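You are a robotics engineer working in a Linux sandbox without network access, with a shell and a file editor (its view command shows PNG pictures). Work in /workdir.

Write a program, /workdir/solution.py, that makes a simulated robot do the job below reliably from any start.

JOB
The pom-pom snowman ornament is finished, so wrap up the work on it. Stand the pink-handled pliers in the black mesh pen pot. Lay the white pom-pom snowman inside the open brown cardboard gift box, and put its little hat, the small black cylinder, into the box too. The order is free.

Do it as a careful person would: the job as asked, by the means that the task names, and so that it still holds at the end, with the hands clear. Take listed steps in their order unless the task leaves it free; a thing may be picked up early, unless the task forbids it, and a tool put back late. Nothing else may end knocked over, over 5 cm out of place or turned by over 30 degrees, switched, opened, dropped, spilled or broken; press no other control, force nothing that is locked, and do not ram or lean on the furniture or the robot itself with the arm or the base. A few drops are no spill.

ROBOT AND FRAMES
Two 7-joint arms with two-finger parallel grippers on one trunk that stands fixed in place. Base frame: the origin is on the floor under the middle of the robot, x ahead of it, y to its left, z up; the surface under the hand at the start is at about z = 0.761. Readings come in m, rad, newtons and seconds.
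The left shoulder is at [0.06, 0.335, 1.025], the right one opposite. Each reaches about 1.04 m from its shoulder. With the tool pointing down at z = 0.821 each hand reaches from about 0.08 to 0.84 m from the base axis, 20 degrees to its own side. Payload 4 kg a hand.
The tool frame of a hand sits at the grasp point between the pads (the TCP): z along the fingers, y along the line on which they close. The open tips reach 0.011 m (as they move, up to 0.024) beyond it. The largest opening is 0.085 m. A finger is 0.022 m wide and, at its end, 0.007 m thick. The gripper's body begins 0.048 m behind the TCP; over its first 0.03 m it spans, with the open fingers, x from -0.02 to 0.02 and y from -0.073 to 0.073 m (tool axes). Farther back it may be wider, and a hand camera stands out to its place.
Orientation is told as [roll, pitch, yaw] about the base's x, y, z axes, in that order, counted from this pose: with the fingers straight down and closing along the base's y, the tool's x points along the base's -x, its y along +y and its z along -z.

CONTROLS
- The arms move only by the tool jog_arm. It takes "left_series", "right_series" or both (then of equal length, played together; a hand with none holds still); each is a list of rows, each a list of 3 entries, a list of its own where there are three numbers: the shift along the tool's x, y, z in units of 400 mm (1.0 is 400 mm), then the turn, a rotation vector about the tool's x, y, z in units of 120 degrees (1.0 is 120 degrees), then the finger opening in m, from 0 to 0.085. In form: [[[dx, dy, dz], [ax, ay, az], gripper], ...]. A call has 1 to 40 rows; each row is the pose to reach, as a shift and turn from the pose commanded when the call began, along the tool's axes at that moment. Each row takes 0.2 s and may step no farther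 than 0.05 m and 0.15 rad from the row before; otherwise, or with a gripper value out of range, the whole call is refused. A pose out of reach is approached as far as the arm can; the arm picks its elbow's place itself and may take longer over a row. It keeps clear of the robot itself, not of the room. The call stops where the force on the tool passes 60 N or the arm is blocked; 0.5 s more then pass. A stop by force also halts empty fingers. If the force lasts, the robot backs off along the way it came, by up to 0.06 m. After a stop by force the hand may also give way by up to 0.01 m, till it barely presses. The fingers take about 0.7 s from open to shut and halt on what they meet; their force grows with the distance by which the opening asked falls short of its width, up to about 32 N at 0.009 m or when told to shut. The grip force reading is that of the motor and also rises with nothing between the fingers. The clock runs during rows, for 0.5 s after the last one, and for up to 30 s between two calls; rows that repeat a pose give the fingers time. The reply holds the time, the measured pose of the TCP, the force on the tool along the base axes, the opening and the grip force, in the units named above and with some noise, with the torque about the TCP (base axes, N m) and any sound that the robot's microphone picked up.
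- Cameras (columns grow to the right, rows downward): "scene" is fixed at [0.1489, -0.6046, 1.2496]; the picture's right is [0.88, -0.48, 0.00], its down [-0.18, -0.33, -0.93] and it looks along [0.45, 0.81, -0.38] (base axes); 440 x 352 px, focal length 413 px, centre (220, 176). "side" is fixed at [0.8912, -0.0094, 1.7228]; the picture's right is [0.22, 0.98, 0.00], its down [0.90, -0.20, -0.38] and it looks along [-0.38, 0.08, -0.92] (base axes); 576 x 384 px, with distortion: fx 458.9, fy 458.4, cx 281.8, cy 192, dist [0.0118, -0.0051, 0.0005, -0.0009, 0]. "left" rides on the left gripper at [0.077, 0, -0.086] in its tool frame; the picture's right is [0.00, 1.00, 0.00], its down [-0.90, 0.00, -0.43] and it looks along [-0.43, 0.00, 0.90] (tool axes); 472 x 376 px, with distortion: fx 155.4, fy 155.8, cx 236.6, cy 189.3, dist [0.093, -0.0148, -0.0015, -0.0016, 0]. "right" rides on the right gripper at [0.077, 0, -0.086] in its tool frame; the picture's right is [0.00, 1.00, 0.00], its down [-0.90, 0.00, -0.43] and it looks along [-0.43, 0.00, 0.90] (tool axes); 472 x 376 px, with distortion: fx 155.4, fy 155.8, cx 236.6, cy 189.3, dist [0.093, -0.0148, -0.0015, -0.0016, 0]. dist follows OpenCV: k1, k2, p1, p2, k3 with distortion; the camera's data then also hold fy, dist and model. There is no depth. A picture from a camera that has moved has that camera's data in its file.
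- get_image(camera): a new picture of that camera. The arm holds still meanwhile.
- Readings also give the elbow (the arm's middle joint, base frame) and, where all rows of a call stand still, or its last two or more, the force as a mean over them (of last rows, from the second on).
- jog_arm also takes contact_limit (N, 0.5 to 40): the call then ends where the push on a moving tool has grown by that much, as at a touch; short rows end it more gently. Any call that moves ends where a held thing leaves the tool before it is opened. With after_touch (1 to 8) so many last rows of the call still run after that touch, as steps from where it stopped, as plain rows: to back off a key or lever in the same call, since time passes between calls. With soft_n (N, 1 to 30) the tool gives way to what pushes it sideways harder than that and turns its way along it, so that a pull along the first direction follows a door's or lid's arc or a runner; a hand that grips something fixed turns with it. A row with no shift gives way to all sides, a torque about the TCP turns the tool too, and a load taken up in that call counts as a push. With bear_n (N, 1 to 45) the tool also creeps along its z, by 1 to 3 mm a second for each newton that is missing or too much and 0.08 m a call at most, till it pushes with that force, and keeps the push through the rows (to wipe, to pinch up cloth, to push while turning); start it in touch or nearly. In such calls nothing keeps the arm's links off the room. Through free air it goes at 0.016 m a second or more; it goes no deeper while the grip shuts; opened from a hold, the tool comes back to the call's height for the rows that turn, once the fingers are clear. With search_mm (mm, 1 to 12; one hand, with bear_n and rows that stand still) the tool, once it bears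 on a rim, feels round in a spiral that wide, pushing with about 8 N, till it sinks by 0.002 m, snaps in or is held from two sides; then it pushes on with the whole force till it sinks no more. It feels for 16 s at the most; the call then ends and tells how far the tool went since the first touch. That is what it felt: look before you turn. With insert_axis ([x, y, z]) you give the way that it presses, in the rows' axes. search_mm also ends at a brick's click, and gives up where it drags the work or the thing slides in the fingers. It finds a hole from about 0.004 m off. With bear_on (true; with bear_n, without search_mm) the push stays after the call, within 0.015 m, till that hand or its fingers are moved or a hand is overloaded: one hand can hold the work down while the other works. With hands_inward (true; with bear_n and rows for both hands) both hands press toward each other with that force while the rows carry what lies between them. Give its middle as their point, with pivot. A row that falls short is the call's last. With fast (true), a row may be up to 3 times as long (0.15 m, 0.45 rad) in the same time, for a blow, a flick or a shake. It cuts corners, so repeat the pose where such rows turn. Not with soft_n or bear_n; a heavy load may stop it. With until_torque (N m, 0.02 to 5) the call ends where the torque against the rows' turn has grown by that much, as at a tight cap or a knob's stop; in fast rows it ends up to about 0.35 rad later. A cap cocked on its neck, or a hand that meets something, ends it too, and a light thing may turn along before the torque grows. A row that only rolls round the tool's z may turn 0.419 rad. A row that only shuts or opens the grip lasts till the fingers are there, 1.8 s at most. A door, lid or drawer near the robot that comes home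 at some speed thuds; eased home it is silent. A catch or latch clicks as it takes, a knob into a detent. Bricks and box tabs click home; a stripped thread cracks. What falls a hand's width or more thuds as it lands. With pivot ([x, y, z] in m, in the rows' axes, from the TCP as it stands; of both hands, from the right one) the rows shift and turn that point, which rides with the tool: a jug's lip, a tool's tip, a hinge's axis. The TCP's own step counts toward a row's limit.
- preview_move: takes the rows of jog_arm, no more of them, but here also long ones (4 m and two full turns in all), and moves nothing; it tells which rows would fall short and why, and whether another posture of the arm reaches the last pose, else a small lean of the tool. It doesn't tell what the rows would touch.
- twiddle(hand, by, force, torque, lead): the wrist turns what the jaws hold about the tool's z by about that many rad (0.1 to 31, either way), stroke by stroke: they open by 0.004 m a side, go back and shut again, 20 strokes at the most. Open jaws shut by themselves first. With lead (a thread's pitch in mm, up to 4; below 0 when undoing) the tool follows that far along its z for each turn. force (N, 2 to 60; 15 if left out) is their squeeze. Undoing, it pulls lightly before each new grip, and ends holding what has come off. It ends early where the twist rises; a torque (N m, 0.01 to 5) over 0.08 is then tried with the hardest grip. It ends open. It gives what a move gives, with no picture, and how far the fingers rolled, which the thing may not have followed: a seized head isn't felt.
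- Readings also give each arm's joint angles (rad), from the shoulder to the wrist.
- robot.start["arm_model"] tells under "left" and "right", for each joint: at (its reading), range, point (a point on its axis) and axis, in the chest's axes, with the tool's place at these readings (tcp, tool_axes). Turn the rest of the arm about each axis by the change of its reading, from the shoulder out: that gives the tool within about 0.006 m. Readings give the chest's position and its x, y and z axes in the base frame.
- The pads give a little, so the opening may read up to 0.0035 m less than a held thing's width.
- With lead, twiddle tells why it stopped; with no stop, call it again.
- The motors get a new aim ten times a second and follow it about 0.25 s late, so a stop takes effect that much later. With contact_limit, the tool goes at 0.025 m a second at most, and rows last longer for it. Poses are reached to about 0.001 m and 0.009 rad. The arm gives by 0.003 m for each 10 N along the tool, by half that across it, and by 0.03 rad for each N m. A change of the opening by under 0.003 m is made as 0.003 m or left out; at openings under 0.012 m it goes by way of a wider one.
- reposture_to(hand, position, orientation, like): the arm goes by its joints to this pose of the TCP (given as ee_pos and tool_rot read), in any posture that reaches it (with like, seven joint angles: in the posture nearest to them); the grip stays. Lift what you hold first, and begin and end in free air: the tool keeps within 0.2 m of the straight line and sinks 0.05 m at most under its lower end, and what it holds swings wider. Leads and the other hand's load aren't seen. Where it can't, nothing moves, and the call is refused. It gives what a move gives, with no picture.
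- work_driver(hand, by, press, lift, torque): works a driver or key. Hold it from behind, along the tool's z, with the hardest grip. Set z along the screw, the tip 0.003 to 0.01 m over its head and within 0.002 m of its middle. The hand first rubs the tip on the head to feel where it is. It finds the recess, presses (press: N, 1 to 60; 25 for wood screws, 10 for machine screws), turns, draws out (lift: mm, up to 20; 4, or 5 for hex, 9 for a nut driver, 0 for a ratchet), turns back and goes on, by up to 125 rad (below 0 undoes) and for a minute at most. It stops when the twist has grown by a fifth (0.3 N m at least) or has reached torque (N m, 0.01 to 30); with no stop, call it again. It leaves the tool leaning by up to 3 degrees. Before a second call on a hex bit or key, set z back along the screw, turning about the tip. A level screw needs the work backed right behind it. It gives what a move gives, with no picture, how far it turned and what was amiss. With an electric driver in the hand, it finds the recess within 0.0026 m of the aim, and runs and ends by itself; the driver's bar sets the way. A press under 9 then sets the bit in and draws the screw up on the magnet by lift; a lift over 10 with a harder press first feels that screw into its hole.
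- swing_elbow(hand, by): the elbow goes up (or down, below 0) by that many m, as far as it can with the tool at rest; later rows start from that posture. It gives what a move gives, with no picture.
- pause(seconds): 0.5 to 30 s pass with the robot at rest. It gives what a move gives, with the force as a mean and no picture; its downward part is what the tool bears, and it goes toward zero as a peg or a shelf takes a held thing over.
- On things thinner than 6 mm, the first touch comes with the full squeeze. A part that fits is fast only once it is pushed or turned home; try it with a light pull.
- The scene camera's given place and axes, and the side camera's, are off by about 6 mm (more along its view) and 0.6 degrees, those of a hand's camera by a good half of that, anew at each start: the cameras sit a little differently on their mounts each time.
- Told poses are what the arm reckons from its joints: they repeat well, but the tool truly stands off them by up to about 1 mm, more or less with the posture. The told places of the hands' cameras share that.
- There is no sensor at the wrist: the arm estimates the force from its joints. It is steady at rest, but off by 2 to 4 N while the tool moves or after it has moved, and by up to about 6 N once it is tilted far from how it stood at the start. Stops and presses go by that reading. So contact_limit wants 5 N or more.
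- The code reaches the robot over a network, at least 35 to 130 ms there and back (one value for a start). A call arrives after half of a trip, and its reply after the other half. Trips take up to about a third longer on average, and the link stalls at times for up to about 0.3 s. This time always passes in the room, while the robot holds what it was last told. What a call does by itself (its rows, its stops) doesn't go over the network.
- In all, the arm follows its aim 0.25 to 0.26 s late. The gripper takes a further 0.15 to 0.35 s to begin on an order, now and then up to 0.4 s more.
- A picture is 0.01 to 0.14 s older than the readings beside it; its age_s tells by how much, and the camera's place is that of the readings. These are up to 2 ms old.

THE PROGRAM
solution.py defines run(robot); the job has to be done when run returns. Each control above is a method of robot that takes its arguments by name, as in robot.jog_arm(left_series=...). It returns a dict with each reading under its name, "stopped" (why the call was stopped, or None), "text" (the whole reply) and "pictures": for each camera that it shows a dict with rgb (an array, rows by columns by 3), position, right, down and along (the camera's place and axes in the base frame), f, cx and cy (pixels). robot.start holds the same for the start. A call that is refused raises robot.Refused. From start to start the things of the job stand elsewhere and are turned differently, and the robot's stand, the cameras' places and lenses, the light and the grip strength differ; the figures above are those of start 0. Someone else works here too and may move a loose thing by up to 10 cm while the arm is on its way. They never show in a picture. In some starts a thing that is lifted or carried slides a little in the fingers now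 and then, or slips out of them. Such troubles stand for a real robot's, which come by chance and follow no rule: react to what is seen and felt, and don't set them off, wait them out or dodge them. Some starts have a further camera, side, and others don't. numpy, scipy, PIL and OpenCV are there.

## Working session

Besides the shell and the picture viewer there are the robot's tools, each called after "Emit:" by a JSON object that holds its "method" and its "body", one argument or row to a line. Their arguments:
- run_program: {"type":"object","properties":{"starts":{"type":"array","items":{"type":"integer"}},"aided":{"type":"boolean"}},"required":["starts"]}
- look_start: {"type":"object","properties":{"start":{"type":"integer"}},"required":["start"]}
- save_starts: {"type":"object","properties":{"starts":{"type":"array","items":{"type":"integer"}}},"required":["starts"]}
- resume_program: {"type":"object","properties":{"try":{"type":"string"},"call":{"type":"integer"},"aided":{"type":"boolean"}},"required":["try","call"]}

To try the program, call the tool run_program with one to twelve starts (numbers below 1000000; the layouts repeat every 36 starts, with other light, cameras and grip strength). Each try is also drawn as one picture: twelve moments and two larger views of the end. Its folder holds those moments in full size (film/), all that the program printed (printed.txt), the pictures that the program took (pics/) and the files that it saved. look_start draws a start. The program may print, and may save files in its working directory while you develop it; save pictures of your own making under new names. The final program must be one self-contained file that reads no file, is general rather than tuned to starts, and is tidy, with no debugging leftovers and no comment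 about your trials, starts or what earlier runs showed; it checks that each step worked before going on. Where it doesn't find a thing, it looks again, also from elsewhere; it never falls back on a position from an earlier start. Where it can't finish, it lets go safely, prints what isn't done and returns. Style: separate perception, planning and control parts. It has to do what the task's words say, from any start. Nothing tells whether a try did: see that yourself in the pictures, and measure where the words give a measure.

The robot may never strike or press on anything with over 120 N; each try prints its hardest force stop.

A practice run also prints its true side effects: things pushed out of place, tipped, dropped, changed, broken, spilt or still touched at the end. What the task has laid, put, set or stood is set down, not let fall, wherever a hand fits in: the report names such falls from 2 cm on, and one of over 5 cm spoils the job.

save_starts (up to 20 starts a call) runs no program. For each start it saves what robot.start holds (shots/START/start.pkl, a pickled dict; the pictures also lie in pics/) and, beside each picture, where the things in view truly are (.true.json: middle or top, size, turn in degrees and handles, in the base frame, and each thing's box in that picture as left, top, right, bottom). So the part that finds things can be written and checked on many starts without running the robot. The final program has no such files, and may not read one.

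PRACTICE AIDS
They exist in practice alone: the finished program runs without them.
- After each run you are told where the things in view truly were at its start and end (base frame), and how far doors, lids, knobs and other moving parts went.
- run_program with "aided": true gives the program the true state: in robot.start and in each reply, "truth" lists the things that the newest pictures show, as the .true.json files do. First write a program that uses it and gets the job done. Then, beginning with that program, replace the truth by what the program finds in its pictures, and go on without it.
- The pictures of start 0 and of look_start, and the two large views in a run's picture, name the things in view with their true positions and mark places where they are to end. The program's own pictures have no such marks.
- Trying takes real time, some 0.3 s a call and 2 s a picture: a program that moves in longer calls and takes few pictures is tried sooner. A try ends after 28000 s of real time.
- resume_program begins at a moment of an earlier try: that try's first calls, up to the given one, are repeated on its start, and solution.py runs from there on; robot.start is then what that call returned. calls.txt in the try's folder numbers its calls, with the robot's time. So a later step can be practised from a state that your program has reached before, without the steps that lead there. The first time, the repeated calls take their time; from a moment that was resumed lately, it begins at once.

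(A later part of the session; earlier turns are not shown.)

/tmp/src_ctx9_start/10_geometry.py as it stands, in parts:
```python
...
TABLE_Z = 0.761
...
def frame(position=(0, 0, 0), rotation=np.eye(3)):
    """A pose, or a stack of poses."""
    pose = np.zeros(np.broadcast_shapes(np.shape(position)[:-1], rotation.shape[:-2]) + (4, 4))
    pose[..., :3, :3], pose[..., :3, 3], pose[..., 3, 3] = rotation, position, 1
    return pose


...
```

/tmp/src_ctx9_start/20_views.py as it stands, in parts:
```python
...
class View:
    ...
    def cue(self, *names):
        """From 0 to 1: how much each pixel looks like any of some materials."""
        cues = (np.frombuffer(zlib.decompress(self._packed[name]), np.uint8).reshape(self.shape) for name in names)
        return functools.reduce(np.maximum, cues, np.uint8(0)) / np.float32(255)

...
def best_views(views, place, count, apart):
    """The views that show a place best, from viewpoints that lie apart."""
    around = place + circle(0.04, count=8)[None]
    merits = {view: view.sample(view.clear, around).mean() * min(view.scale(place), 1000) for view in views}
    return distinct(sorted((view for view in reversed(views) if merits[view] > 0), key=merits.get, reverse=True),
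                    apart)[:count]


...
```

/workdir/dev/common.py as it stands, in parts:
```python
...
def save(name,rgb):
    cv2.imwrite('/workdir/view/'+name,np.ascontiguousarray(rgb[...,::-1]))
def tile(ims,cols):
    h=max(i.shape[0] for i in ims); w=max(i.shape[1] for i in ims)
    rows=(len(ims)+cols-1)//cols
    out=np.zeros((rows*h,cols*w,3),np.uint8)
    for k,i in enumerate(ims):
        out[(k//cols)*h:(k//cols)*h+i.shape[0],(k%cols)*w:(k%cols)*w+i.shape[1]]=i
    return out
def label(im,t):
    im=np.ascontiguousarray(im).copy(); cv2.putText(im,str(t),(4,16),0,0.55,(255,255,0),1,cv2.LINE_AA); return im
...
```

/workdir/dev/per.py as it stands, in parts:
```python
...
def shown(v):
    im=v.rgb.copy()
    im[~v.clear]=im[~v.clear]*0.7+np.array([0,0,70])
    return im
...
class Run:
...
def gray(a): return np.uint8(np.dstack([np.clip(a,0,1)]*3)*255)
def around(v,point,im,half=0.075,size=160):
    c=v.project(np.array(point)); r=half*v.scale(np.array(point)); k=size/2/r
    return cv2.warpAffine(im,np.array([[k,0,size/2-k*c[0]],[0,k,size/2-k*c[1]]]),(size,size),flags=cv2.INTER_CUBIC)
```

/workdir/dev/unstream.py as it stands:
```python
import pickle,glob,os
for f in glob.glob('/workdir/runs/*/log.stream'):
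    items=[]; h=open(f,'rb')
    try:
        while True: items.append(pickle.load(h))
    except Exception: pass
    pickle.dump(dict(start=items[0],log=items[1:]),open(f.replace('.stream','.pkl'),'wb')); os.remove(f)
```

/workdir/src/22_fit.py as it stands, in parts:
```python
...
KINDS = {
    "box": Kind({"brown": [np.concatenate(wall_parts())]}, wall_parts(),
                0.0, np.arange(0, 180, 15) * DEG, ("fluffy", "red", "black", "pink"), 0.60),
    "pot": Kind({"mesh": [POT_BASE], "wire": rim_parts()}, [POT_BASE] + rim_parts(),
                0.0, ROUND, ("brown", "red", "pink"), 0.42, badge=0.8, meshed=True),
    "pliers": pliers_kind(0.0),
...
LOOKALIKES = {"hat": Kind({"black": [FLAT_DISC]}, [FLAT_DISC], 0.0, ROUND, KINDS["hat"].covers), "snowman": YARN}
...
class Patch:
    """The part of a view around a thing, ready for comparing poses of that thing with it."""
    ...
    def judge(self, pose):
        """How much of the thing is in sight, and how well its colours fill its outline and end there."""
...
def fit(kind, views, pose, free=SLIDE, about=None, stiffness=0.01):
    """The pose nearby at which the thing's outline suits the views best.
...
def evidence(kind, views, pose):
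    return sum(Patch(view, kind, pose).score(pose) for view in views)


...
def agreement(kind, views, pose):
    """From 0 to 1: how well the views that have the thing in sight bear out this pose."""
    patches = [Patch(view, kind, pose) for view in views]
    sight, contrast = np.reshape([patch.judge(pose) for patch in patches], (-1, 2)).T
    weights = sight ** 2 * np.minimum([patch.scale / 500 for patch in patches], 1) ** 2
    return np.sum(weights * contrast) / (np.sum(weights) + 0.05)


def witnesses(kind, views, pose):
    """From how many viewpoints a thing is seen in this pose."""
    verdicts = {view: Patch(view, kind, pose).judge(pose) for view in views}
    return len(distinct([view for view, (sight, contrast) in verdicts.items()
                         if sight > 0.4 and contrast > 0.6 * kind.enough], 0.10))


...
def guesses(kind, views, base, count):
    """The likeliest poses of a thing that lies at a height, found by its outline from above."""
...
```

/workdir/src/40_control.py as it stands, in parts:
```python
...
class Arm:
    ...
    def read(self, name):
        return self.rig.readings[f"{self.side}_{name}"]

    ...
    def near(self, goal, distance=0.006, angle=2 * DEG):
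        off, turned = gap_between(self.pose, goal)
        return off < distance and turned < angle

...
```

Emit:
{"method": "run_program", "body": {
  "starts": [284,285,286,287,288,289,290,291,292,293,294,295],
  "aided": true
}}

```text
start 284: the program ran to its end; ended at 187 s after 129 calls; force stops 0; side effects: none; picture: runs/043_start284/film.png
truly, at the start (base frame, m): cutting pliers middle [0.579, 0.056, 0.766], turned -35.0 degrees; pen pot middle [0.908, -0.15, 0.81], turned -33.0 degrees; pom-pom snowman middle [0.536, -0.221, 0.784]; gift box top [0.658, -0.177, 0.765], turned -45.0 degrees; toy hat crown middle [0.324, -0.213, 0.772], turned -103.0 degrees; gift box middle [0.658, -0.177, 0.796], turned -45.0 degrees; glue gun middle [0.494, -0.293, 0.81], turned 3.0 degrees; glue gun trigger middle [0.479, -0.294, 0.791], turned to -0.0 degrees (shut 0.0, open 16.0); drip tile middle [0.572, -0.301, 0.763], turned -87.0 degrees; pliers handle middle [0.567, 0.037, 0.766], turned to 0.0 degrees (shut 0.0, open 38.0); checked ribbon middle [0.674, 0.099, 0.766], its own corners [[0.687, 0.124, 0.763], [0.615, 0.085, 0.761], [0.616, 0.085, 0.77], [0.687, 0.124, 0.772]], 36% lying open; ribbon spool middle [0.682, 0.096, 0.767], turned -69.0 degrees; pipe cleaner middle [0.691, -0.053, 0.763]; pipe cleaner middle [0.731, 0.054, 0.763]; yarn ball middle [0.808, -0.283, 0.806], turned -115.0 degrees; yarn end middle [0.786, -0.223, 0.776]
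truly, at the end (base frame, m): cutting pliers middle [0.903, -0.161, 0.834], turned 14.0 degrees; pen pot middle [0.908, -0.15, 0.81], turned -33.0 degrees; pom-pom snowman middle [0.668, -0.184, 0.792]; gift box top [0.658, -0.177, 0.765], turned -45.0 degrees; gift box middle [0.658, -0.177, 0.796], turned -45.0 degrees
truly, parts that move: glue gun trigger turns from 0 (shut) to 16 (open) degrees: -0 at the start, -0 to -0 on the way, -0 at the end; pliers handle turns from 0 (shut) to 38 (open) degrees: 0 at the start, 0 to 0 on the way, 0 at the end; grey second winding arch turns from 0 (shut) to 120 (open) degrees: 0 at the start, 0 to 0 on the way, 0 at the end; grey first winding arch turns from 0 (shut) to 120 (open) degrees: -0 at the start, -0 to -0 on the way, -0 at the end; brown second winding arch turns from 0 (shut) to 120 (open) degrees: -0 at the start, -0 to -0 on the way, -0 at the end; wire stand turns from 0 (shut) to 100 (open) degrees: -0 at the start, -0 to -0 on the way, -0 at the end; heat switch slides from 0 (shut) to 5 (open) mm: -0 at the start, -0 to -0 on the way, -0 at the end; brown first winding arch turns from 0 (shut) to 120 (open) degrees: 0 at the start, 0 to 0 on the way, 0 at the end
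Setback with the hat: the cameras show the hat out of place.
Done: the hat into the box.
Done: the snowman into the box.
Done: the pliers into the pot.
t 187 looks 43 cpu 53 mem 235

start 285: the program ran to its end; ended at 179 s after 116 calls; force stops 0; side effects: none; picture: runs/043_start285/film.png
truly, at the start (base frame, m): cutting pliers middle [0.852, -0.051, 0.769], turned 42.0 degrees; pen pot middle [0.993, -0.129, 0.81], turned -11.0 degrees; pom-pom snowman middle [0.606, -0.221, 0.784]; gift box top [0.728, -0.177, 0.765], turned -45.0 degrees; toy hat crown middle [0.509, -0.218, 0.772], turned 179.0 degrees; gift box middle [0.728, -0.177, 0.796], turned -45.0 degrees; glue gun middle [0.564, -0.293, 0.81], turned 3.0 degrees; glue gun trigger middle [0.55, -0.294, 0.791], turned to -0.0 degrees (shut 0.0, open 16.0); checked ribbon middle [0.745, 0.099, 0.766], its own corners [[0.757, 0.124, 0.763], [0.686, 0.085, 0.761], [0.686, 0.085, 0.77], [0.757, 0.124, 0.772]], 36% lying open; ribbon spool middle [0.753, 0.096, 0.767], turned -69.0 degrees
truly, at the end (base frame, m): cutting pliers middle [1.005, -0.143, 0.841], turned 151.0 degrees; pen pot middle [0.993, -0.129, 0.81], turned -11.0 degrees; pom-pom snowman middle [0.722, -0.189, 0.792]; gift box top [0.728, -0.176, 0.765], turned -45.0 degrees; toy hat crown middle [0.735, -0.147, 0.776], turned -135.0 degrees; gift box middle [0.728, -0.176, 0.796], turned -45.0 degrees
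truly, parts that move: glue gun trigger turns from 0 (shut) to 16 (open) degrees: -0 at the start, -0 to -0 on the way, -0 at the end; grey second winding arch turns from 0 (shut) to 120 (open) degrees: 0 at the start, 0 to 0 on the way, 0 at the end; grey first winding arch turns from 0 (shut) to 120 (open) degrees: -0 at the start, -0 to -0 on the way, -0 at the end; pliers handle turns from 0 (shut) to 38 (open) degrees: 0 at the start, 0 to 2.5 on the way, 2.5 at the end; heat switch slides from 0 (shut) to 5 (open) mm: -0 at the start, -0 to -0 on the way, -0 at the end; wire stand turns from 0 (shut) to 100 (open) degrees: -0 at the start, -0 to -0 on the way, -0 at the end; brown first winding arch turns from 0 (shut) to 120 (open) degrees: 0 at the start, 0 to 0 on the way, 0 at the end
Done: the hat into the box.
Done: the snowman into the box.
Done: the pliers into the pot.
t 179 looks 38 cpu 46 mem 224

start 286: the program ran to its end; ended at 278 s after 197 calls; force stops 0; side effects: none; picture: runs/043_start286/film.png
truly, at the start (base frame, m): cutting pliers middle [0.776, 0.227, 0.766], turned -176.0 degrees; pen pot middle [0.776, 0.143, 0.81], turned 2.0 degrees; pom-pom snowman middle [0.685, -0.178, 0.784]; gift box top [0.727, -0.08, 0.765], turned 175.0 degrees; toy hat crown middle [0.517, -0.162, 0.772], turned 61.0 degrees; gift box middle [0.727, -0.08, 0.796], turned 175.0 degrees; glue gun middle [0.706, -0.258, 0.81], turned 48.0 degrees; glue gun trigger middle [0.696, -0.269, 0.791], turned to -0.0 degrees (shut 0.0, open 16.0); wire stand middle [0.73, -0.232, 0.767], turned to -0.0 degrees (shut 0.0, open 100.0); checked ribbon middle [0.557, 0.147, 0.766], its own corners [[0.548, 0.173, 0.763], [0.525, 0.095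, 0.761], [0.526, 0.095, 0.77], [0.548, 0.173, 0.772]], 36% lying open; ribbon spool middle [0.564, 0.15, 0.767], turned -24.0 degrees; grey second winding arch middle [0.613, 0.237, 0.769], turned to 0.0 degrees (shut 0.0, open 120.0); pom-pom maker middle [0.619, 0.25, 0.771], turned -15.0 degrees; drip tile middle [0.767, -0.208, 0.763], turned -42.0 degrees; grey first winding arch middle [0.624, 0.262, 0.769], turned to -0.0 degrees (shut 0.0, open 120.0); brown second winding arch middle [0.626, 0.293, 0.769], turned to -0.0 degrees (shut 0.0, open 120.0)
truly, at the end (base frame, m): cutting pliers middle [0.797, 0.149, 0.843], turned 153.0 degrees; pen pot middle [0.776, 0.143, 0.81], turned 2.0 degrees; pom-pom snowman middle [0.725, -0.084, 0.789]; toy hat crown middle [0.743, -0.06, 0.776], turned -31.0 degrees; gift box middle [0.727, -0.08, 0.796], turned 175.0 degrees
truly, parts that move: glue gun trigger turns from 0 (shut) to 16 (open) degrees: -0 at the start, -0 to -0 on the way, -0 at the end; wire stand turns from 0 (shut) to 100 (open) degrees: -0 at the start, -0 to -0 on the way, -0 at the end; grey second winding arch turns from 0 (shut) to 120 (open) degrees: 0 at the start, 0 to 0 on the way, 0 at the end; grey first winding arch turns from 0 (shut) to 120 (open) degrees: -0 at the start, -0 to -0 on the way, -0 at the end; brown second winding arch turns from 0 (shut) to 120 (open) degrees: -0 at the start, -0 to -0 on the way, -0 at the end; brown first winding arch turns from 0 (shut) to 120 (open) degrees: 0 at the start, 0 to 0 on the way, 0 at the end; heat switch slides from 0 (shut) to 5 (open) mm: -0 at the start, -0 to -0 on the way, -0 at the end; pliers handle turns from 0 (shut) to 38 (open) degrees: -0 at the start, -0 to 2.5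 on the way, 0 at the end
Setback with the hat: the fingers no longer hold the hat as they did.
Setback with the pliers: the left hand did not get through (stopped in row 7 (left hand): the held thing left the tool; the commanded pose is now the measured one).
Setback with the pliers: the left hand did not get through (stopped in row 5 (left hand): the held thing left the tool; the commanded pose is now the measured one).
Setback with the pliers: the pliers had to be moved to a better place first.
Done: the hat into the box.
Done: the snowman into the box.
Done: the pliers into the pot.
t 278 looks 62 cpu 76 mem 275

start 287: the program ran to its end; ended at 153 s after 108 calls; force stops 0; side effects: none; picture: runs/043_start287/film.png
truly, at the start (base frame, m): cutting pliers middle [0.385, 0.55, 0.768], turned -122.0 degrees; pen pot middle [0.656, 0.779, 0.81], turned -162.0 degrees; pom-pom snowman middle [0.485, 0.372, 0.784]; gift box top [0.557, 0.491, 0.765], turned -162.0 degrees; toy hat crown middle [0.356, 0.32, 0.772], turned 122.0 degrees; gift box middle [0.557, 0.491, 0.796], turned -162.0 degrees; glue gun middle [0.506, 0.292, 0.81], turned 48.0 degrees; pliers handle middle [0.366, 0.56, 0.768], turned to 0.1 degrees (shut 0.0, open 38.0); glue gun trigger middle [0.497, 0.281, 0.791], turned to -0.0 degrees (shut 0.0, open 16.0); pipe cleaner middle [0.476, 0.601, 0.763]; drip tile middle [0.567, 0.342, 0.763], turned -42.0 degrees; ribbon spool middle [0.364, 0.7, 0.767], turned -24.0 degrees; checked ribbon middle [0.357, 0.697, 0.766], its own corners [[0.348, 0.723, 0.763], [0.325, 0.645, 0.761], [0.326, 0.645, 0.77], [0.348, 0.723, 0.772]], 36% lying open; pipe cleaner middle [0.429, 0.705, 0.763]; yarn end middle [0.663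, 0.548, 0.776]; yarn ball middle [0.721, 0.521, 0.806], turned -70.0 degrees
truly, at the end (base frame, m): cutting pliers middle [0.67, 0.768, 0.842], turned 104.0 degrees; pen pot middle [0.656, 0.779, 0.81], turned -162.0 degrees; pom-pom snowman middle [0.552, 0.488, 0.789]; gift box top [0.557, 0.491, 0.765], turned -162.0 degrees; toy hat crown middle [0.586, 0.477, 0.776], turned 169.0 degrees; gift box middle [0.557, 0.491, 0.796], turned -162.0 degrees
truly, parts that move: pliers handle turns from 0 (shut) to 38 (open) degrees: 0.1 at the start, -0 to 1.1 on the way, 0.9 at the end; glue gun trigger turns from 0 (shut) to 16 (open) degrees: -0 at the start, -0 to -0 on the way, -0 at the end; grey second winding arch turns from 0 (shut) to 120 (open) degrees: 0 at the start, 0 to 0 on the way, 0 at the end; grey first winding arch turns from 0 (shut) to 120 (open) degrees: -0 at the start, -0 to -0 on the way, -0 at the end; wire stand turns from 0 (shut) to 100 (open) degrees: -0 at the start, -0 to -0 on the way, -0 at the end; heat switch slides from 0 (shut) to 5 (open) mm: -0 at the start, -0 to -0 on the way, -0 at the end; brown second winding arch turns from 0 (shut) to 120 (open) degrees: -0 at the start, -0 to -0 on the way, -0 at the end; brown first winding arch turns from 0 (shut) to 120 (open) degrees: 0 at the start, 0 to 0 on the way, 0 at the end
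Done: the hat into the box.
Done: the snowman into the box.
Done: the pliers into the pot.
t 153 looks 36 cpu 44 mem 237

start 288: the program ran to its end; ended at 170 s after 116 calls; force stops 0; side effects: none; picture: runs/043_start288/film.png
truly, at the start (base frame, m): cutting pliers middle [0.525, 0.028, 0.766], turned -154.0 degrees; pen pot middle [0.819, 0.206, 0.81], turned 174.0 degrees; pom-pom snowman middle [0.635, -0.128, 0.784]; gift box top [0.69, -0.01, 0.765], turned 0.0 degrees; toy hat crown middle [0.489, -0.158, 0.772], turned -150.0 degrees; gift box middle [0.69, -0.01, 0.796], turned 0.0 degrees; glue gun middle [0.656, -0.208, 0.81], turned 48.0 degrees; checked ribbon middle [0.507, 0.197, 0.766], its own corners [[0.498, 0.223, 0.763], [0.475, 0.145, 0.761], [0.476, 0.145, 0.77], [0.498, 0.223, 0.772]], 36% lying open; ribbon spool middle [0.514, 0.2, 0.767], turned -24.0 degrees; glue gun trigger middle [0.646, -0.219, 0.791], turned to -0.0 degrees (shut 0.0, open 16.0); pliers handle middle [0.515, 0.046, 0.766], turned to -0.0 degrees (shut 0.0, open 38.0); pipe cleaner middle [0.579, 0.205, 0.763]; grey second winding arch middle [0.563, 0.287, 0.769], turned to 0.0 degrees (shut 0.0, open 120.0); pom-pom maker middle [0.569, 0.3, 0.771], turned -15.0 degrees; grey first winding arch middle [0.574, 0.312, 0.769], turned to -0.0 degrees (shut 0.0, open 120.0); pipe cleaner middle [0.626, 0.1, 0.763]
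truly, at the end (base frame, m): cutting pliers middle [0.836, 0.195, 0.842], turned -179.0 degrees; pen pot middle [0.819, 0.206, 0.81], turned 174.0 degrees; pom-pom snowman middle [0.689, -0.007, 0.789]; toy hat crown middle [0.704, 0.015, 0.776], turned 121.0 degrees; gift box middle [0.69, -0.01, 0.796], turned 0.0 degrees
truly, parts that move: glue gun trigger turns from 0 (shut) to 16 (open) degrees: -0 at the start, -0 to -0 on the way, -0 at the end; pliers handle turns from 0 (shut) to 38 (open) degrees: -0 at the start, -0 to -0 on the way, -0 at the end; grey second winding arch turns from 0 (shut) to 120 (open) degrees: 0 at the start, 0 to 0 on the way, 0 at the end; grey first winding arch turns from 0 (shut) to 120 (open) degrees: -0 at the start, -0 to -0 on the way, -0 at the end; brown second winding arch turns from 0 (shut) to 120 (open) degrees: -0 at the start, -0 to -0 on the way, -0 at the end; brown first winding arch turns from 0 (shut) to 120 (open) degrees: 0 at the start, 0 to 0 on the way, 0 at the end; wire stand turns from 0 (shut) to 100 (open) degrees: -0 at the start, -0 to -0 on the way, -0 at the end; heat switch slides from 0 (shut) to 5 (open) mm: -0 at the start, -0 to -0 on the way, -0 at the end
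Done: the hat into the box.
Done: the snowman into the box.
Done: the pliers into the pot.
t 170 looks 38 cpu 44 mem 223

start 289: the program ran to its end; ended at 179 s after 126 calls; force stops 0; side effects: none; picture: runs/043_start289/film.png
truly, at the start (base frame, m): cutting pliers middle [0.709, 0.069, 0.772], turned 104.0 degrees; pen pot middle [0.827, 0.229, 0.81], turned -123.0 degrees; pom-pom snowman middle [0.685, -0.178, 0.784]; gift box top [0.747, -0.073, 0.765], turned 179.0 degrees; toy hat crown middle [0.587, -0.232, 0.772], turned 117.0 degrees; gift box middle [0.747, -0.073, 0.796], turned 179.0 degrees; checked ribbon middle [0.557, 0.147, 0.766], its own corners [[0.548, 0.173, 0.763], [0.525, 0.095, 0.761], [0.526, 0.095, 0.77], [0.548, 0.173, 0.772]], 36% lying open; ribbon spool middle [0.564, 0.15, 0.767], turned -24.0 degrees; grey second winding arch middle [0.613, 0.237, 0.769], turned to 0.0 degrees (shut 0.0, open 120.0); pom-pom maker middle [0.619, 0.25, 0.771], turned -15.0 degrees; pipe cleaner middle [0.629, 0.155, 0.764]; grey first winding arch middle [0.624, 0.262, 0.769], turned to -0.0 degrees (shut 0.0, open 120.0); brown second winding arch middle [0.626, 0.293, 0.769], turned to -0.0 degrees (shut 0.0, open 120.0); pom-pom maker middle [0.642, 0.297, 0.771], turned -70.0 degrees; brown first winding arch middle [0.658, 0.3, 0.769], turned to 0.0 degrees (shut 0.0, open 120.0); clothes peg leg middle [0.531, 0.442, 0.766], turned to -0.0 degrees (shut 0.0, open 13.0)
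truly, at the end (base frame, m): cutting pliers middle [0.841, 0.212, 0.843], turned 167.0 degrees; pen pot middle [0.827, 0.229, 0.81], turned -123.0 degrees; pom-pom snowman middle [0.736, -0.075, 0.789]; gift box top [0.747, -0.073, 0.765], turned 179.0 degrees; toy hat crown middle [0.769, -0.046, 0.776], turned -25.0 degrees; gift box middle [0.747, -0.073, 0.796], turned 179.0 degrees
truly, parts that move: grey second winding arch turns from 0 (shut) to 120 (open) degrees: 0 at the start, 0 to 0 on the way, 0 at the end; grey first winding arch turns from 0 (shut) to 120 (open) degrees: -0 at the start, -0 to -0 on the way, -0 at the end; brown second winding arch turns from 0 (shut) to 120 (open) degrees: -0 at the start, -0 to -0 on the way, -0 at the end; brown first winding arch turns from 0 (shut) to 120 (open) degrees: 0 at the start, 0 to 0 on the way, 0 at the end; clothes peg leg turns from 0 (shut) to 13 (open) degrees: -0 at the start, -0 to -0 on the way, -0 at the end; pliers handle turns from 0 (shut) to 38 (open) degrees: 0.2 at the start, -0 to 2.7 on the way, 2.7 at the end; wire stand turns from 0 (shut) to 100 (open) degrees: -0 at the start, -0 to -0 on the way, -0 at the end; heat switch slides from 0 (shut) to 5 (open) mm: -0 at the start, -0 to -0 on the way, -0 at the end
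Setback with the hat: the cameras show the hat out of place.
Done: the hat into the box.
Done: the snowman into the box.
Done: the pliers into the pot.
t 179 looks 42 cpu 46 mem 239

start 290: the program ran to its end; ended at 170 s after 116 calls; force stops 0; side effects: none; picture: runs/043_start290/film.png
truly, at the start (base frame, m): cutting pliers middle [0.552, 0.017, 0.766], turned 78.0 degrees; pen pot middle [0.951, 0.045, 0.81], turned 66.0 degrees; pom-pom snowman middle [0.606, -0.151, 0.784]; gift box top [0.728, -0.106, 0.765], turned -45.0 degrees; toy hat crown middle [0.467, -0.093, 0.772], turned -74.0 degrees; gift box middle [0.728, -0.106, 0.796], turned -45.0 degrees; glue gun middle [0.564, -0.222, 0.81], turned 3.0 degrees; glue gun trigger middle [0.55, -0.223, 0.791], turned to -0.0 degrees (shut 0.0, open 16.0); wire stand middle [0.6, -0.221, 0.767], turned to -0.0 degrees (shut 0.0, open 100.0); drip tile middle [0.643, -0.23, 0.763], turned -87.0 degrees; pliers handle middle [0.573, 0.014, 0.766], turned to -0.0 degrees (shut 0.0, open 38.0)
truly, at the end (base frame, m): cutting pliers middle [0.965, 0.03, 0.843], turned 171.0 degrees; pen pot middle [0.951, 0.045, 0.81], turned 66.0 degrees; pom-pom snowman middle [0.728, -0.11, 0.789]; toy hat crown middle [0.754, -0.099, 0.776], turned -29.0 degrees; gift box middle [0.728, -0.106, 0.796], turned -45.0 degrees
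truly, parts that move: glue gun trigger turns from 0 (shut) to 16 (open) degrees: -0 at the start, -0 to -0 on the way, -0 at the end; wire stand turns from 0 (shut) to 100 (open) degrees: -0 at the start, -0 to -0 on the way, -0 at the end; pliers handle turns from 0 (shut) to 38 (open) degrees: -0 at the start, -0 to -0 on the way, -0 at the end; grey second winding arch turns from 0 (shut) to 120 (open) degrees: 0 at the start, 0 to 0 on the way, 0 at the end; grey first winding arch turns from 0 (shut) to 120 (open) degrees: -0 at the start, -0 to -0 on the way, -0 at the end; brown second winding arch turns from 0 (shut) to 120 (open) degrees: -0 at the start, -0 to -0 on the way, -0 at the end; heat switch slides from 0 (shut) to 5 (open) mm: -0 at the start, -0 to -0 on the way, -0 at the end; brown first winding arch turns from 0 (shut) to 120 (open) degrees: 0 at the start, 0 to 0 on the way, 0 at the end
Done: the hat into the box.
Done: the snowman into the box.
Done: the pliers into the pot.
t 170 looks 38 cpu 45 mem 222

start 291: the program ran to its end; ended at 176 s after 119 calls; force stops 0; side effects: none; picture: runs/043_start291/film.png
truly, at the start (base frame, m): cutting pliers middle [0.503, 0.083, 0.766], turned 165.0 degrees; pen pot middle [0.773, 0.26, 0.81], turned -16.0 degrees; pom-pom snowman middle [0.635, -0.128, 0.784]; gift box top [0.482, -0.051, 0.765], turned 128.0 degrees; toy hat crown middle [0.446, -0.244, 0.772], turned 123.0 degrees; gift box middle [0.482, -0.051, 0.796], turned 128.0 degrees; glue gun middle [0.656, -0.208, 0.81], turned 48.0 degrees; pliers handle middle [0.508, 0.104, 0.766], turned to -0.0 degrees (shut 0.0, open 38.0); checked ribbon middle [0.507, 0.197, 0.766], its own corners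 [[0.498, 0.223, 0.763], [0.475, 0.145, 0.761], [0.476, 0.145, 0.77], [0.498, 0.223, 0.772]], 36% lying open; ribbon spool middle [0.514, 0.2, 0.767], turned -24.0 degrees
truly, at the end (base frame, m): cutting pliers middle [0.788, 0.247, 0.842], turned 170.0 degrees; pen pot middle [0.773, 0.26, 0.81], turned -16.0 degrees; pom-pom snowman middle [0.482, -0.053, 0.789]; gift box top [0.482, -0.051, 0.765], turned 128.0 degrees; toy hat crown middle [0.451, -0.053, 0.776], turned 47.0 degrees; gift box middle [0.482, -0.051, 0.796], turned 128.0 degrees
truly, parts that move: pliers handle turns from 0 (shut) to 38 (open) degrees: -0 at the start, -0 to -0 on the way, -0 at the end; grey second winding arch turns from 0 (shut) to 120 (open) degrees: 0 at the start, 0 to 0 on the way, 0 at the end; grey first winding arch turns from 0 (shut) to 120 (open) degrees: -0 at the start, -0 to -0 on the way, -0 at the end; brown second winding arch turns from 0 (shut) to 120 (open) degrees: -0 at the start, -0 to -0 on the way, -0 at the end; glue gun trigger turns from 0 (shut) to 16 (open) degrees: -0 at the start, -0 to -0 on the way, -0 at the end; wire stand turns from 0 (shut) to 100 (open) degrees: -0 at the start, -0 to -0 on the way, -0 at the end; heat switch slides from 0 (shut) to 5 (open) mm: -0 at the start, -0 to -0 on the way, -0 at the end; brown first winding arch turns from 0 (shut) to 120 (open) degrees: 0 at the start, 0 to 0 on the way, 0 at the end
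Setback with the pliers: the left hand did not get through (out of reach).
Done: the hat into the box.
Done: the snowman into the box.
Done: the pliers into the pot.
t 176 looks 38 cpu 49 mem 232

start 292: the program ran to its end; ended at 560 s after 381 calls; force stops 0; side effects: none; picture: runs/043_start292/film.png
truly, at the start (base frame, m): cutting pliers middle [0.466, 0.049, 0.766], turned 48.0 degrees; pen pot middle [0.907, -0.043, 0.81], turned 147.0 degrees; pom-pom snowman middle [0.536, -0.151, 0.784]; gift box top [0.62, -0.108, 0.766], turned 133.0 degrees; toy hat crown middle [0.458, -0.09, 0.772], turned -142.0 degrees; gift box middle [0.621, -0.109, 0.797], turned 133.0 degrees; glue gun middle [0.494, -0.222, 0.81], turned 3.0 degrees; glue gun trigger middle [0.479, -0.223, 0.791], turned to -0.0 degrees (shut 0.0, open 16.0); drip tile middle [0.572, -0.23, 0.763], turned -87.0 degrees; pliers handle middle [0.483, 0.035, 0.766], turned to -0.0 degrees (shut 0.0, open 38.0); yarn ball middle [0.808, -0.212, 0.806], turned -115.0 degrees
truly, at the end (base frame, m): cutting pliers middle [0.925, -0.045, 0.841], turned -163.0 degrees; pen pot middle [0.907, -0.043, 0.81], turned 147.0 degrees; pom-pom snowman middle [0.624, -0.116, 0.79]; toy hat crown middle [0.458, -0.09, 0.772], turned -142.0 degrees; gift box middle [0.621, -0.109, 0.797], turned 133.0 degrees
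truly, parts that move: glue gun trigger turns from 0 (shut) to 16 (open) degrees: -0 at the start, -0 to -0 on the way, -0 at the end; pliers handle turns from 0 (shut) to 38 (open) degrees: -0 at the start, -0 to 1.1 on the way, -0 at the end; grey second winding arch turns from 0 (shut) to 120 (open) degrees: 0 at the start, 0 to 0 on the way, 0 at the end; grey first winding arch turns from 0 (shut) to 120 (open) degrees: -0 at the start, -0 to -0 on the way, -0 at the end; brown second winding arch turns from 0 (shut) to 120 (open) degrees: -0 at the start, -0 to -0 on the way, -0 at the end; wire stand turns from 0 (shut) to 100 (open) degrees: -0 at the start, -0 to -0 on the way, -0 at the end; heat switch slides from 0 (shut) to 5 (open) mm: -0 at the start, -0 to -0 on the way, -0 at the end; brown first winding arch turns from 0 (shut) to 120 (open) degrees: 0 at the start, 0 to 0 on the way, 0 at the end
Setback with the hat: no way was found to take the hat to the box.
Setback with the hat: no way was found to take the hat to the box.
Setback with the hat: no way was found to take the hat to the box.
Setback with the pliers: the cameras show the pot out of place.
Setback with the pliers: the cameras show the pot out of place.
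Setback with the pliers: the left hand did not get through (stopped in row 7 (left hand): the held thing left the tool; the commanded pose is now the measured one).
Setback with the pliers: the left hand did not get through (stopped in row 5 (left hand): the held thing left the tool; the commanded pose is now the measured one).
Setback with the pliers: the cameras show the pliers out of place.
Setback with the hat: the hat was not found.
Setback with the hat: the hat was not found.
Setback with the hat: the hat was not found.
Not done: the hat into the box.
Done: the snowman into the box.
Done: the pliers into the pot.
t 560 looks 105 cpu 165 mem 432

start 293: the program ran to its end; ended at 182 s after 116 calls; force stops 0; side effects: none; picture: runs/043_start293/film.png
truly, at the start (base frame, m): cutting pliers middle [0.643, 0.099, 0.766], turned -23.0 degrees; pen pot middle [0.951, 0.065, 0.81], turned 23.0 degrees; pom-pom snowman middle [0.606, -0.151, 0.784]; gift box top [0.728, -0.106, 0.765], turned -45.0 degrees; toy hat crown middle [0.632, -0.049, 0.773], turned 50.0 degrees; gift box middle [0.728, -0.106, 0.796], turned -45.0 degrees; glue gun middle [0.564, -0.222, 0.81], turned 3.0 degrees; glue gun trigger middle [0.55, -0.223, 0.791], turned to -0.0 degrees (shut 0.0, open 16.0); wire stand middle [0.6, -0.221, 0.767], turned to -0.0 degrees (shut 0.0, open 100.0); drip tile middle [0.643, -0.23, 0.763], turned -87.0 degrees
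truly, at the end (base frame, m): cutting pliers middle [0.971, 0.061, 0.843], turned -161.0 degrees; pen pot middle [0.951, 0.065, 0.81], turned 23.0 degrees; pom-pom snowman middle [0.736, -0.117, 0.789]; gift box top [0.728, -0.106, 0.765], turned -45.0 degrees; toy hat crown middle [0.737, -0.081, 0.776], turned -35.0 degrees; gift box middle [0.728, -0.106, 0.796], turned -45.0 degrees
truly, parts that move: glue gun trigger turns from 0 (shut) to 16 (open) degrees: -0 at the start, -0 to -0 on the way, -0 at the end; wire stand turns from 0 (shut) to 100 (open) degrees: -0 at the start, -0 to -0 on the way, -0 at the end; pliers handle turns from 0 (shut) to 38 (open) degrees: -0 at the start, -0 to 0.4 on the way, 0.4 at the end; grey second winding arch turns from 0 (shut) to 120 (open) degrees: 0 at the start, 0 to 0 on the way, 0 at the end; grey first winding arch turns from 0 (shut) to 120 (open) degrees: -0 at the start, -0 to -0 on the way, -0 at the end; brown second winding arch turns from 0 (shut) to 120 (open) degrees: -0 at the start, -0 to -0 on the way, -0 at the end; heat switch slides from 0 (shut) to 5 (open) mm: -0 at the start, -0 to -0 on the way, -0 at the end; brown first winding arch turns from 0 (shut) to 120 (open) degrees: 0 at the start, 0 to 0 on the way, 0 at the end
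Done: the hat into the box.
Done: the snowman into the box.
Done: the pliers into the pot.
t 182 looks 38 cpu 43 mem 225

start 294: the program ran to its end; ended at 199 s after 132 calls; force stops 0; side effects: none; picture: runs/043_start294/film.png
truly, at the start (base frame, m): cutting pliers middle [0.591, 0.196, 0.766], turned 48.0 degrees; pen pot middle [0.943, 0.1, 0.81], turned 162.0 degrees; pom-pom snowman middle [0.606, -0.08, 0.784]; gift box top [0.731, -0.052, 0.765], turned -23.0 degrees; toy hat crown middle [0.512, 0.119, 0.772], turned 135.0 degrees; gift box middle [0.731, -0.052, 0.796], turned -23.0 degrees; glue gun middle [0.564, -0.152, 0.81], turned 3.0 degrees; pliers handle middle [0.608, 0.183, 0.766], turned to -0.0 degrees (shut 0.0, open 38.0); wire stand middle [0.6, -0.15, 0.767], turned to -0.0 degrees (shut 0.0, open 100.0); drip tile middle [0.643, -0.159, 0.763], turned -87.0 degrees
truly, at the end (base frame, m): cutting pliers middle [0.96, 0.089, 0.842], turned 179.0 degrees; pen pot middle [0.943, 0.1, 0.81], turned 162.0 degrees; pom-pom snowman middle [0.731, -0.048, 0.79]; gift box top [0.731, -0.052, 0.765], turned -23.0 degrees; toy hat crown middle [0.755, -0.034, 0.776], turned -165.0 degrees; gift box middle [0.731, -0.052, 0.796], turned -23.0 degrees
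truly, parts that move: pliers handle turns from 0 (shut) to 38 (open) degrees: -0 at the start, -0 to -0 on the way, 0 at the end; wire stand turns from 0 (shut) to 100 (open) degrees: -0 at the start, -0 to -0 on the way, -0 at the end; grey second winding arch turns from 0 (shut) to 120 (open) degrees: 0 at the start, 0 to 0 on the way, 0 at the end; grey first winding arch turns from 0 (shut) to 120 (open) degrees: -0 at the start, -0 to -0 on the way, -0 at the end; brown second winding arch turns from 0 (shut) to 120 (open) degrees: -0 at the start, -0 to -0 on the way, -0 at the end; glue gun trigger turns from 0 (shut) to 16 (open) degrees: -0 at the start, -0 to -0 on the way, -0 at the end; heat switch slides from 0 (shut) to 5 (open) mm: -0 at the start, -0 to -0 on the way, -0 at the end; brown first winding arch turns from 0 (shut) to 120 (open) degrees: 0 at the start, 0 to 0 on the way, 0 at the end
Setback with the pliers: the left hand did not get through (stopped in row 4 (left hand): the held thing left the tool; the commanded pose is now the measured one).
Done: the hat into the box.
Done: the snowman into the box.
Done: the pliers into the pot.
t 199 looks 43 cpu 51 mem 233

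start 295: the program ran to its end; ended at 172 s after 117 calls; force stops 0; side effects: none; picture: runs/043_start295/film.png
truly, at the start (base frame, m): cutting pliers middle [0.517, 0.062, 0.766], turned 134.0 degrees; pen pot middle [0.814, 0.272, 0.81], turned -177.0 degrees; pom-pom snowman middle [0.635, -0.128, 0.784]; gift box top [0.713, -0.006, 0.765], turned 164.0 degrees; toy hat crown middle [0.41, -0.237, 0.772], turned -100.0 degrees; gift box middle [0.713, -0.006, 0.796], turned 164.0 degrees; checked ribbon middle [0.507, 0.197, 0.766], its own corners [[0.498, 0.223, 0.763], [0.475, 0.145, 0.761], [0.476, 0.145, 0.77], [0.498, 0.223, 0.772]], 36% lying open; ribbon spool middle [0.514, 0.2, 0.767], turned -24.0 degrees; pliers handle middle [0.531, 0.078, 0.766], turned to -0.0 degrees (shut 0.0, open 38.0); pipe cleaner middle [0.579, 0.205, 0.763]; grey second winding arch middle [0.563, 0.287, 0.769], turned to 0.0 degrees (shut 0.0, open 120.0); pom-pom maker middle [0.569, 0.3, 0.771], turned -15.0 degrees; glue gun middle [0.656, -0.208, 0.81], turned 48.0 degrees; grey first winding arch middle [0.574, 0.312, 0.769], turned to -0.0 degrees (shut 0.0, open 120.0); glue gun trigger middle [0.646, -0.219, 0.791], turned to -0.0 degrees (shut 0.0, open 16.0); brown second winding arch middle [0.576, 0.343, 0.769], turned to -0.0 degrees (shut 0.0, open 120.0)
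truly, at the end (base frame, m): cutting pliers middle [0.829, 0.259, 0.841], turned 174.0 degrees; pen pot middle [0.814, 0.272, 0.81], turned -177.0 degrees; pom-pom snowman middle [0.709, -0.009, 0.789]; gift box top [0.713, -0.006, 0.765], turned 164.0 degrees; toy hat crown middle [0.73, 0.011, 0.776], turned -117.0 degrees; gift box middle [0.713, -0.006, 0.796], turned 164.0 degrees
truly, parts that move: pliers handle turns from 0 (shut) to 38 (open) degrees: -0 at the start, -0 to -0 on the way, -0 at the end; grey second winding arch turns from 0 (shut) to 120 (open) degrees: 0 at the start, 0 to 0 on the way, 0 at the end; grey first winding arch turns from 0 (shut) to 120 (open) degrees: -0 at the start, -0 to -0 on the way, -0 at the end; glue gun trigger turns from 0 (shut) to 16 (open) degrees: -0 at the start, -0 to -0 on the way, -0 at the end; brown second winding arch turns from 0 (shut) to 120 (open) degrees: -0 at the start, -0 to -0 on the way, -0 at the end; brown first winding arch turns from 0 (shut) to 120 (open) degrees: 0 at the start, 0 to 0 on the way, 0 at the end; wire stand turns from 0 (shut) to 100 (open) degrees: -0 at the start, -0 to -0 on the way, -0 at the end; heat switch slides from 0 (shut) to 5 (open) mm: -0 at the start, -0 to -0 on the way, -0 at the end
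Done: the hat into the box.
Done: the snowman into the box.
Done: the pliers into the pot.
t 172 looks 38 cpu 43 mem 225
```

```bash
cd /workdir && python dev/brief.py 043 >/dev/null; grep -n "search\|plan\|UNCONF" runs/043_start292/calls.log | cut -c1-130 | head -48; grep -n "" runs/043_start286/calls.log | sed 's/ q \[[^]]*\]//' | cut -c1-140 | sed -n 29,40p;  grep -n -B3 -A2 "recover" runs/043_start291/calls.log | cut -c1-170 | head -12
```

```text
2:      search box 4 views ([621, -105, 796], 'tilt', 0, 'agree 0.93', '') true [621, -109, 797]
14:      search box 12 views ([620, -107, 796], 'tilt', 0, 'agree 0.96', '') true [621, -109, 797]
15:      search pot 12 views ([903, -42, 810], 'tilt', 0, 'agree 0.72', '') true [907, -43, 810]
16:      search pliers 12 views ([474, 45, 766], 'tilt', 0, 'agree 0.72', '') true [466, 49, 766]
17:      search snowman 12 views ([540, -154, 787], 'tilt', 0, 'agree 0.63', '') true [536, -151, 784]
18:      search hat 12 views ([562, -121, 772], 'tilt', 0, 'agree 0.66', '') true [458, -90, 772]
19:      plan hat None 0.6s
20:      plan hat None 0.6s
22:      plan hat None 0.5s
23:      plan hat None 0.6s
25:      plan hat None 0.5s
26:      plan hat None 0.5s
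28:      plan snowman ('right', 66, 'tilt', 10) 4.7s
31:      plan snowman ('right', 66, 'tilt', 10) 4.4s
42:      UNCONFIRMED hat sight 0.69 agree 0.01 shift 27
43:      search hat 1 views NOT FOUND true [458, -90, 772]
59:      search snowman 3 views ([623, -117, 791], 'tilt', 0, 'agree 0.65', 'stowed') true [624, -116, 790]
60:      search hat 11 views NOT FOUND true [458, -90, 772]
61:      plan pliers ('left', 70, 'tilt', 0) 1.2s
65:      plan pliers ('left', 70, 'tilt', 0) 1.4s
80:      UNCONFIRMED pot sight 1.00 agree 0.90 shift 15
81:      search pot 3 views ([898, -28, 810], 'tilt', 0, 'agree 0.90', '') true [907, -43, 810]
87:      UNCONFIRMED pot sight 1.00 agree 0.91 shift 14
88:      search pot 3 views ([898, -28, 810], 'tilt', 0, 'agree 0.91', '') true [907, -43, 810]
97:      search pliers 3 views ([477, 46, 766], 'tilt', 0, 'agree 0.75', '') true [470, 50, 766]
98:      search hat 37 views NOT FOUND true [458, -90, 772]
99:      plan pliers ('left', 70, 'tilt', 0) 1.3s
102:      plan pliers ('left', 70, 'tilt', 0) 1.4s
115:      search pliers 3 views ([468, 33, 766], 'tilt', 0, 'agree 0.79', '') true [461, 37, 766]
116:      search hat 44 views NOT FOUND true [458, -90, 772]
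117:      plan pliers ('left', 70, 'tilt', 0) 1.3s
120:      plan pliers ('left', 70, 'tilt', 0) 1.4s
133:      search pliers 3 views ([466, 30, 766], 'tilt', 0, 'agree 0.79', '') true [459, 33, 766]
134:      search hat 51 views NOT FOUND true [458, -90, 772]
135:      plan pliers ('left', 70, 'tilt', 0) 1.3s
138:      plan pliers ('left', 70, 'tilt', 0) 1.2s
143:      UNCONFIRMED pliers sight 1.00 agree 0.66 shift 15
144:      search pliers 1 views ([457, 20, 766], 'tilt', 0, 'agree 0.66', '') true [439, 15, 766]
147:      UNCONFIRMED pliers sight 1.00 agree 0.73 shift 40
148:      search pliers 3 views ([424, -6, 766], 'tilt', 0, 'agree 0.73', '') true [414, -8, 766]
149:      search hat 57 views NOT FOUND true [458, -90, 772]
150:      plan pliers ('right', 70, 'tilt', 0) 1.3s
154:      plan pliers ('right', 70, 'tilt', 0) 1.3s
182:      search pliers 3 views ([924, -36, 832], 'tilt', 109, 'agree 0.79', 'stowed') true [925, -45, 841]
183:      search hat 81 views NOT FOUND true [458, -90, 772]
186:      search hat 84 views NOT FOUND true [458, -90, 772]
189:      search hat 87 views NOT FOUND true [458, -90, 772]
193:      search hat 90 views NOT FOUND true [458, -90, 772]
29:   look 8 ['right'] 
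30:52 pick r 1  [523, -162, 794] [0, -16, 180] F [-1, -1, 0] w 0.0244 22.2  
31:54 pick/rise r 6  [524, -163, 913] [0, -16, 180] F [-1, -1, -1] w 0.0244 22.9  
32:   look 9 ['right'] load hat seen True merit 0.25 slid 0 d[0, 0, 0] [0, 0, 0]
33:58 place r 15  [740, -66, 934] [-7, -16, 87] F [0, -1, -1] w 0.022 14.1  
34:   look 10 ['right', 'scene', 'side'] load hat seen True merit 0.34 slid 0 d[0, 0, 0] [0, 0, 0]
35:   look 11 ['right', 'scene', 'side'] load hat seen True merit 0.33 slid 0 d[0, 0, 0] [0, 0, 0]
36:64 recover/lay_down r 14  [522, -161, 913] [0, -16, 180] F [0, 0, 0] w 0.022 13.8  
37:66 recover/lay_down r 4  [524, -162, 844] [0, -16, 180] F [0, -1, 0] w 0.022 13.3  
38:68 recover/lay_down r 3 G [524, -162, 795] [0, -16, -180] F [0, -2, -2] w 0.022 13.3  
39:70 recover/lay_down r 1  [523, -162, 795] [0, -16, -180] F [-1, -1, -1] w 0.0324 0.1  
40:71 recover/lay_down/let_go r 1  [523, -162, 795] [0, -16, -180] F [-1, -1, -1] w 0.0484 0.1  
90-   look 30 ['left'] 
91-145 pick l 1  [540, 86, 786] [-1, -7, 166] q [0.6, 0.9, 0.2, 1.3, -0.2, 1.0, -0.1] F [1, 4, 10] w 0.054 40.9  
92-148 pick/rise l 6  [538, 84, 900] [0, -7, 166] q [0.6, 0.8, 0.2, 1.2, -0.2, 1.3, -0.1] F [0, 1, -3] w 0.054 40.5  
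93:148 recover/rise l 1  [538, 84, 905] [0, -7, 166] q [0.6, 0.7, 0.2, 1.2, -0.2, 1.3, -0.1] F [0, 0, -3] w 0.054 41.5  
94-   look 31 ['left', 'scene', 'side'] load pliers seen True merit 0.79 slid 0 d[0, 0, 0] [0, 0, 0]
95-152 place l 8  [652, 280, 994] [0, 40, 170] q [0.1, 0.4, 0.0, 1.9, -0.4, 0.3, 0.5] F [1, 1, -3] w 0.0536 41.0  
```

```bash
cd /workdir && cat > /tmp/v.py <<'E'
exec(open('/workdir/dev/per.py').read())
R=Run('043_start292',5); sc=R.sc; k=KINDS['hat']; ims=[]
for p in ([0.458,-0.09,0.772],[0.562,-0.121,0.772]):
    P=frame(p); near=best_views(sc.views,np.array(p),10,0.04); P=fit(k,near,P)
    print(P[:3,3]*1e3,'agree %.2f'%agreement(k,near,P),'wit',witnesses(k,near,P),['%s %.1f/%.2f'%(v.name[:2],*Patch(v,k,P).judge(P)) for v in near])
    other=LOOKALIKES['hat']; rival=fit(other,near,frame([*P[:2,3],TABLE_Z])); print(' rival',evidence(other,near,rival),evidence(k,near,P),agreement(other,near,rival),(rival-P)[:2,3]*1e3)
    for v in near[:8]: ims.append(label(around(v,p,shown(v),0.06,180),v.name))
    for v in near[:8]: ims.append(around(v,p,gray(v.cue('black')),0.06,180))
print([np.rint(g[:2,3]*1e3) for g in guesses(k,sc.views,TABLE_Z,8)])
save('a.png',tile(ims,8))
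E
python /tmp/v.py
```

```text
[458.8 -89.  772. ] agree 0.65 wit 7 ['sc 1.0/0.63', 'ri 1.0/0.78', 'le 1.0/0.45', 'ri 1.0/0.67', 'si 1.0/0.73', 'le 1.0/0.50', 'le 1.0/0.79']
 rival -478.38657 -51.047897 0.48308276960015756 [ 1.2 -1.1]
[ 561.5 -121.5  772. ] agree 0.67 wit 7 ['sc 0.8/0.70', 'ri 0.7/0.64', 'le 0.8/0.74', 'le 0.6/0.70', 'si 0.8/0.68', 'ri 0.4/0.64', 'ri 0.0/0.45', 'le 0.4/0.41']
 rival 150.5137 209.68561 0.6489414301599948 [5.8 2.2]
[array([1002.,  298.]), array([459., -89.]), array([840., 217.]), array([ 561., -125.]), array([792., 202.]), array([ 150., -386.]), array([942., 646.]), array([510., 106.])]
```

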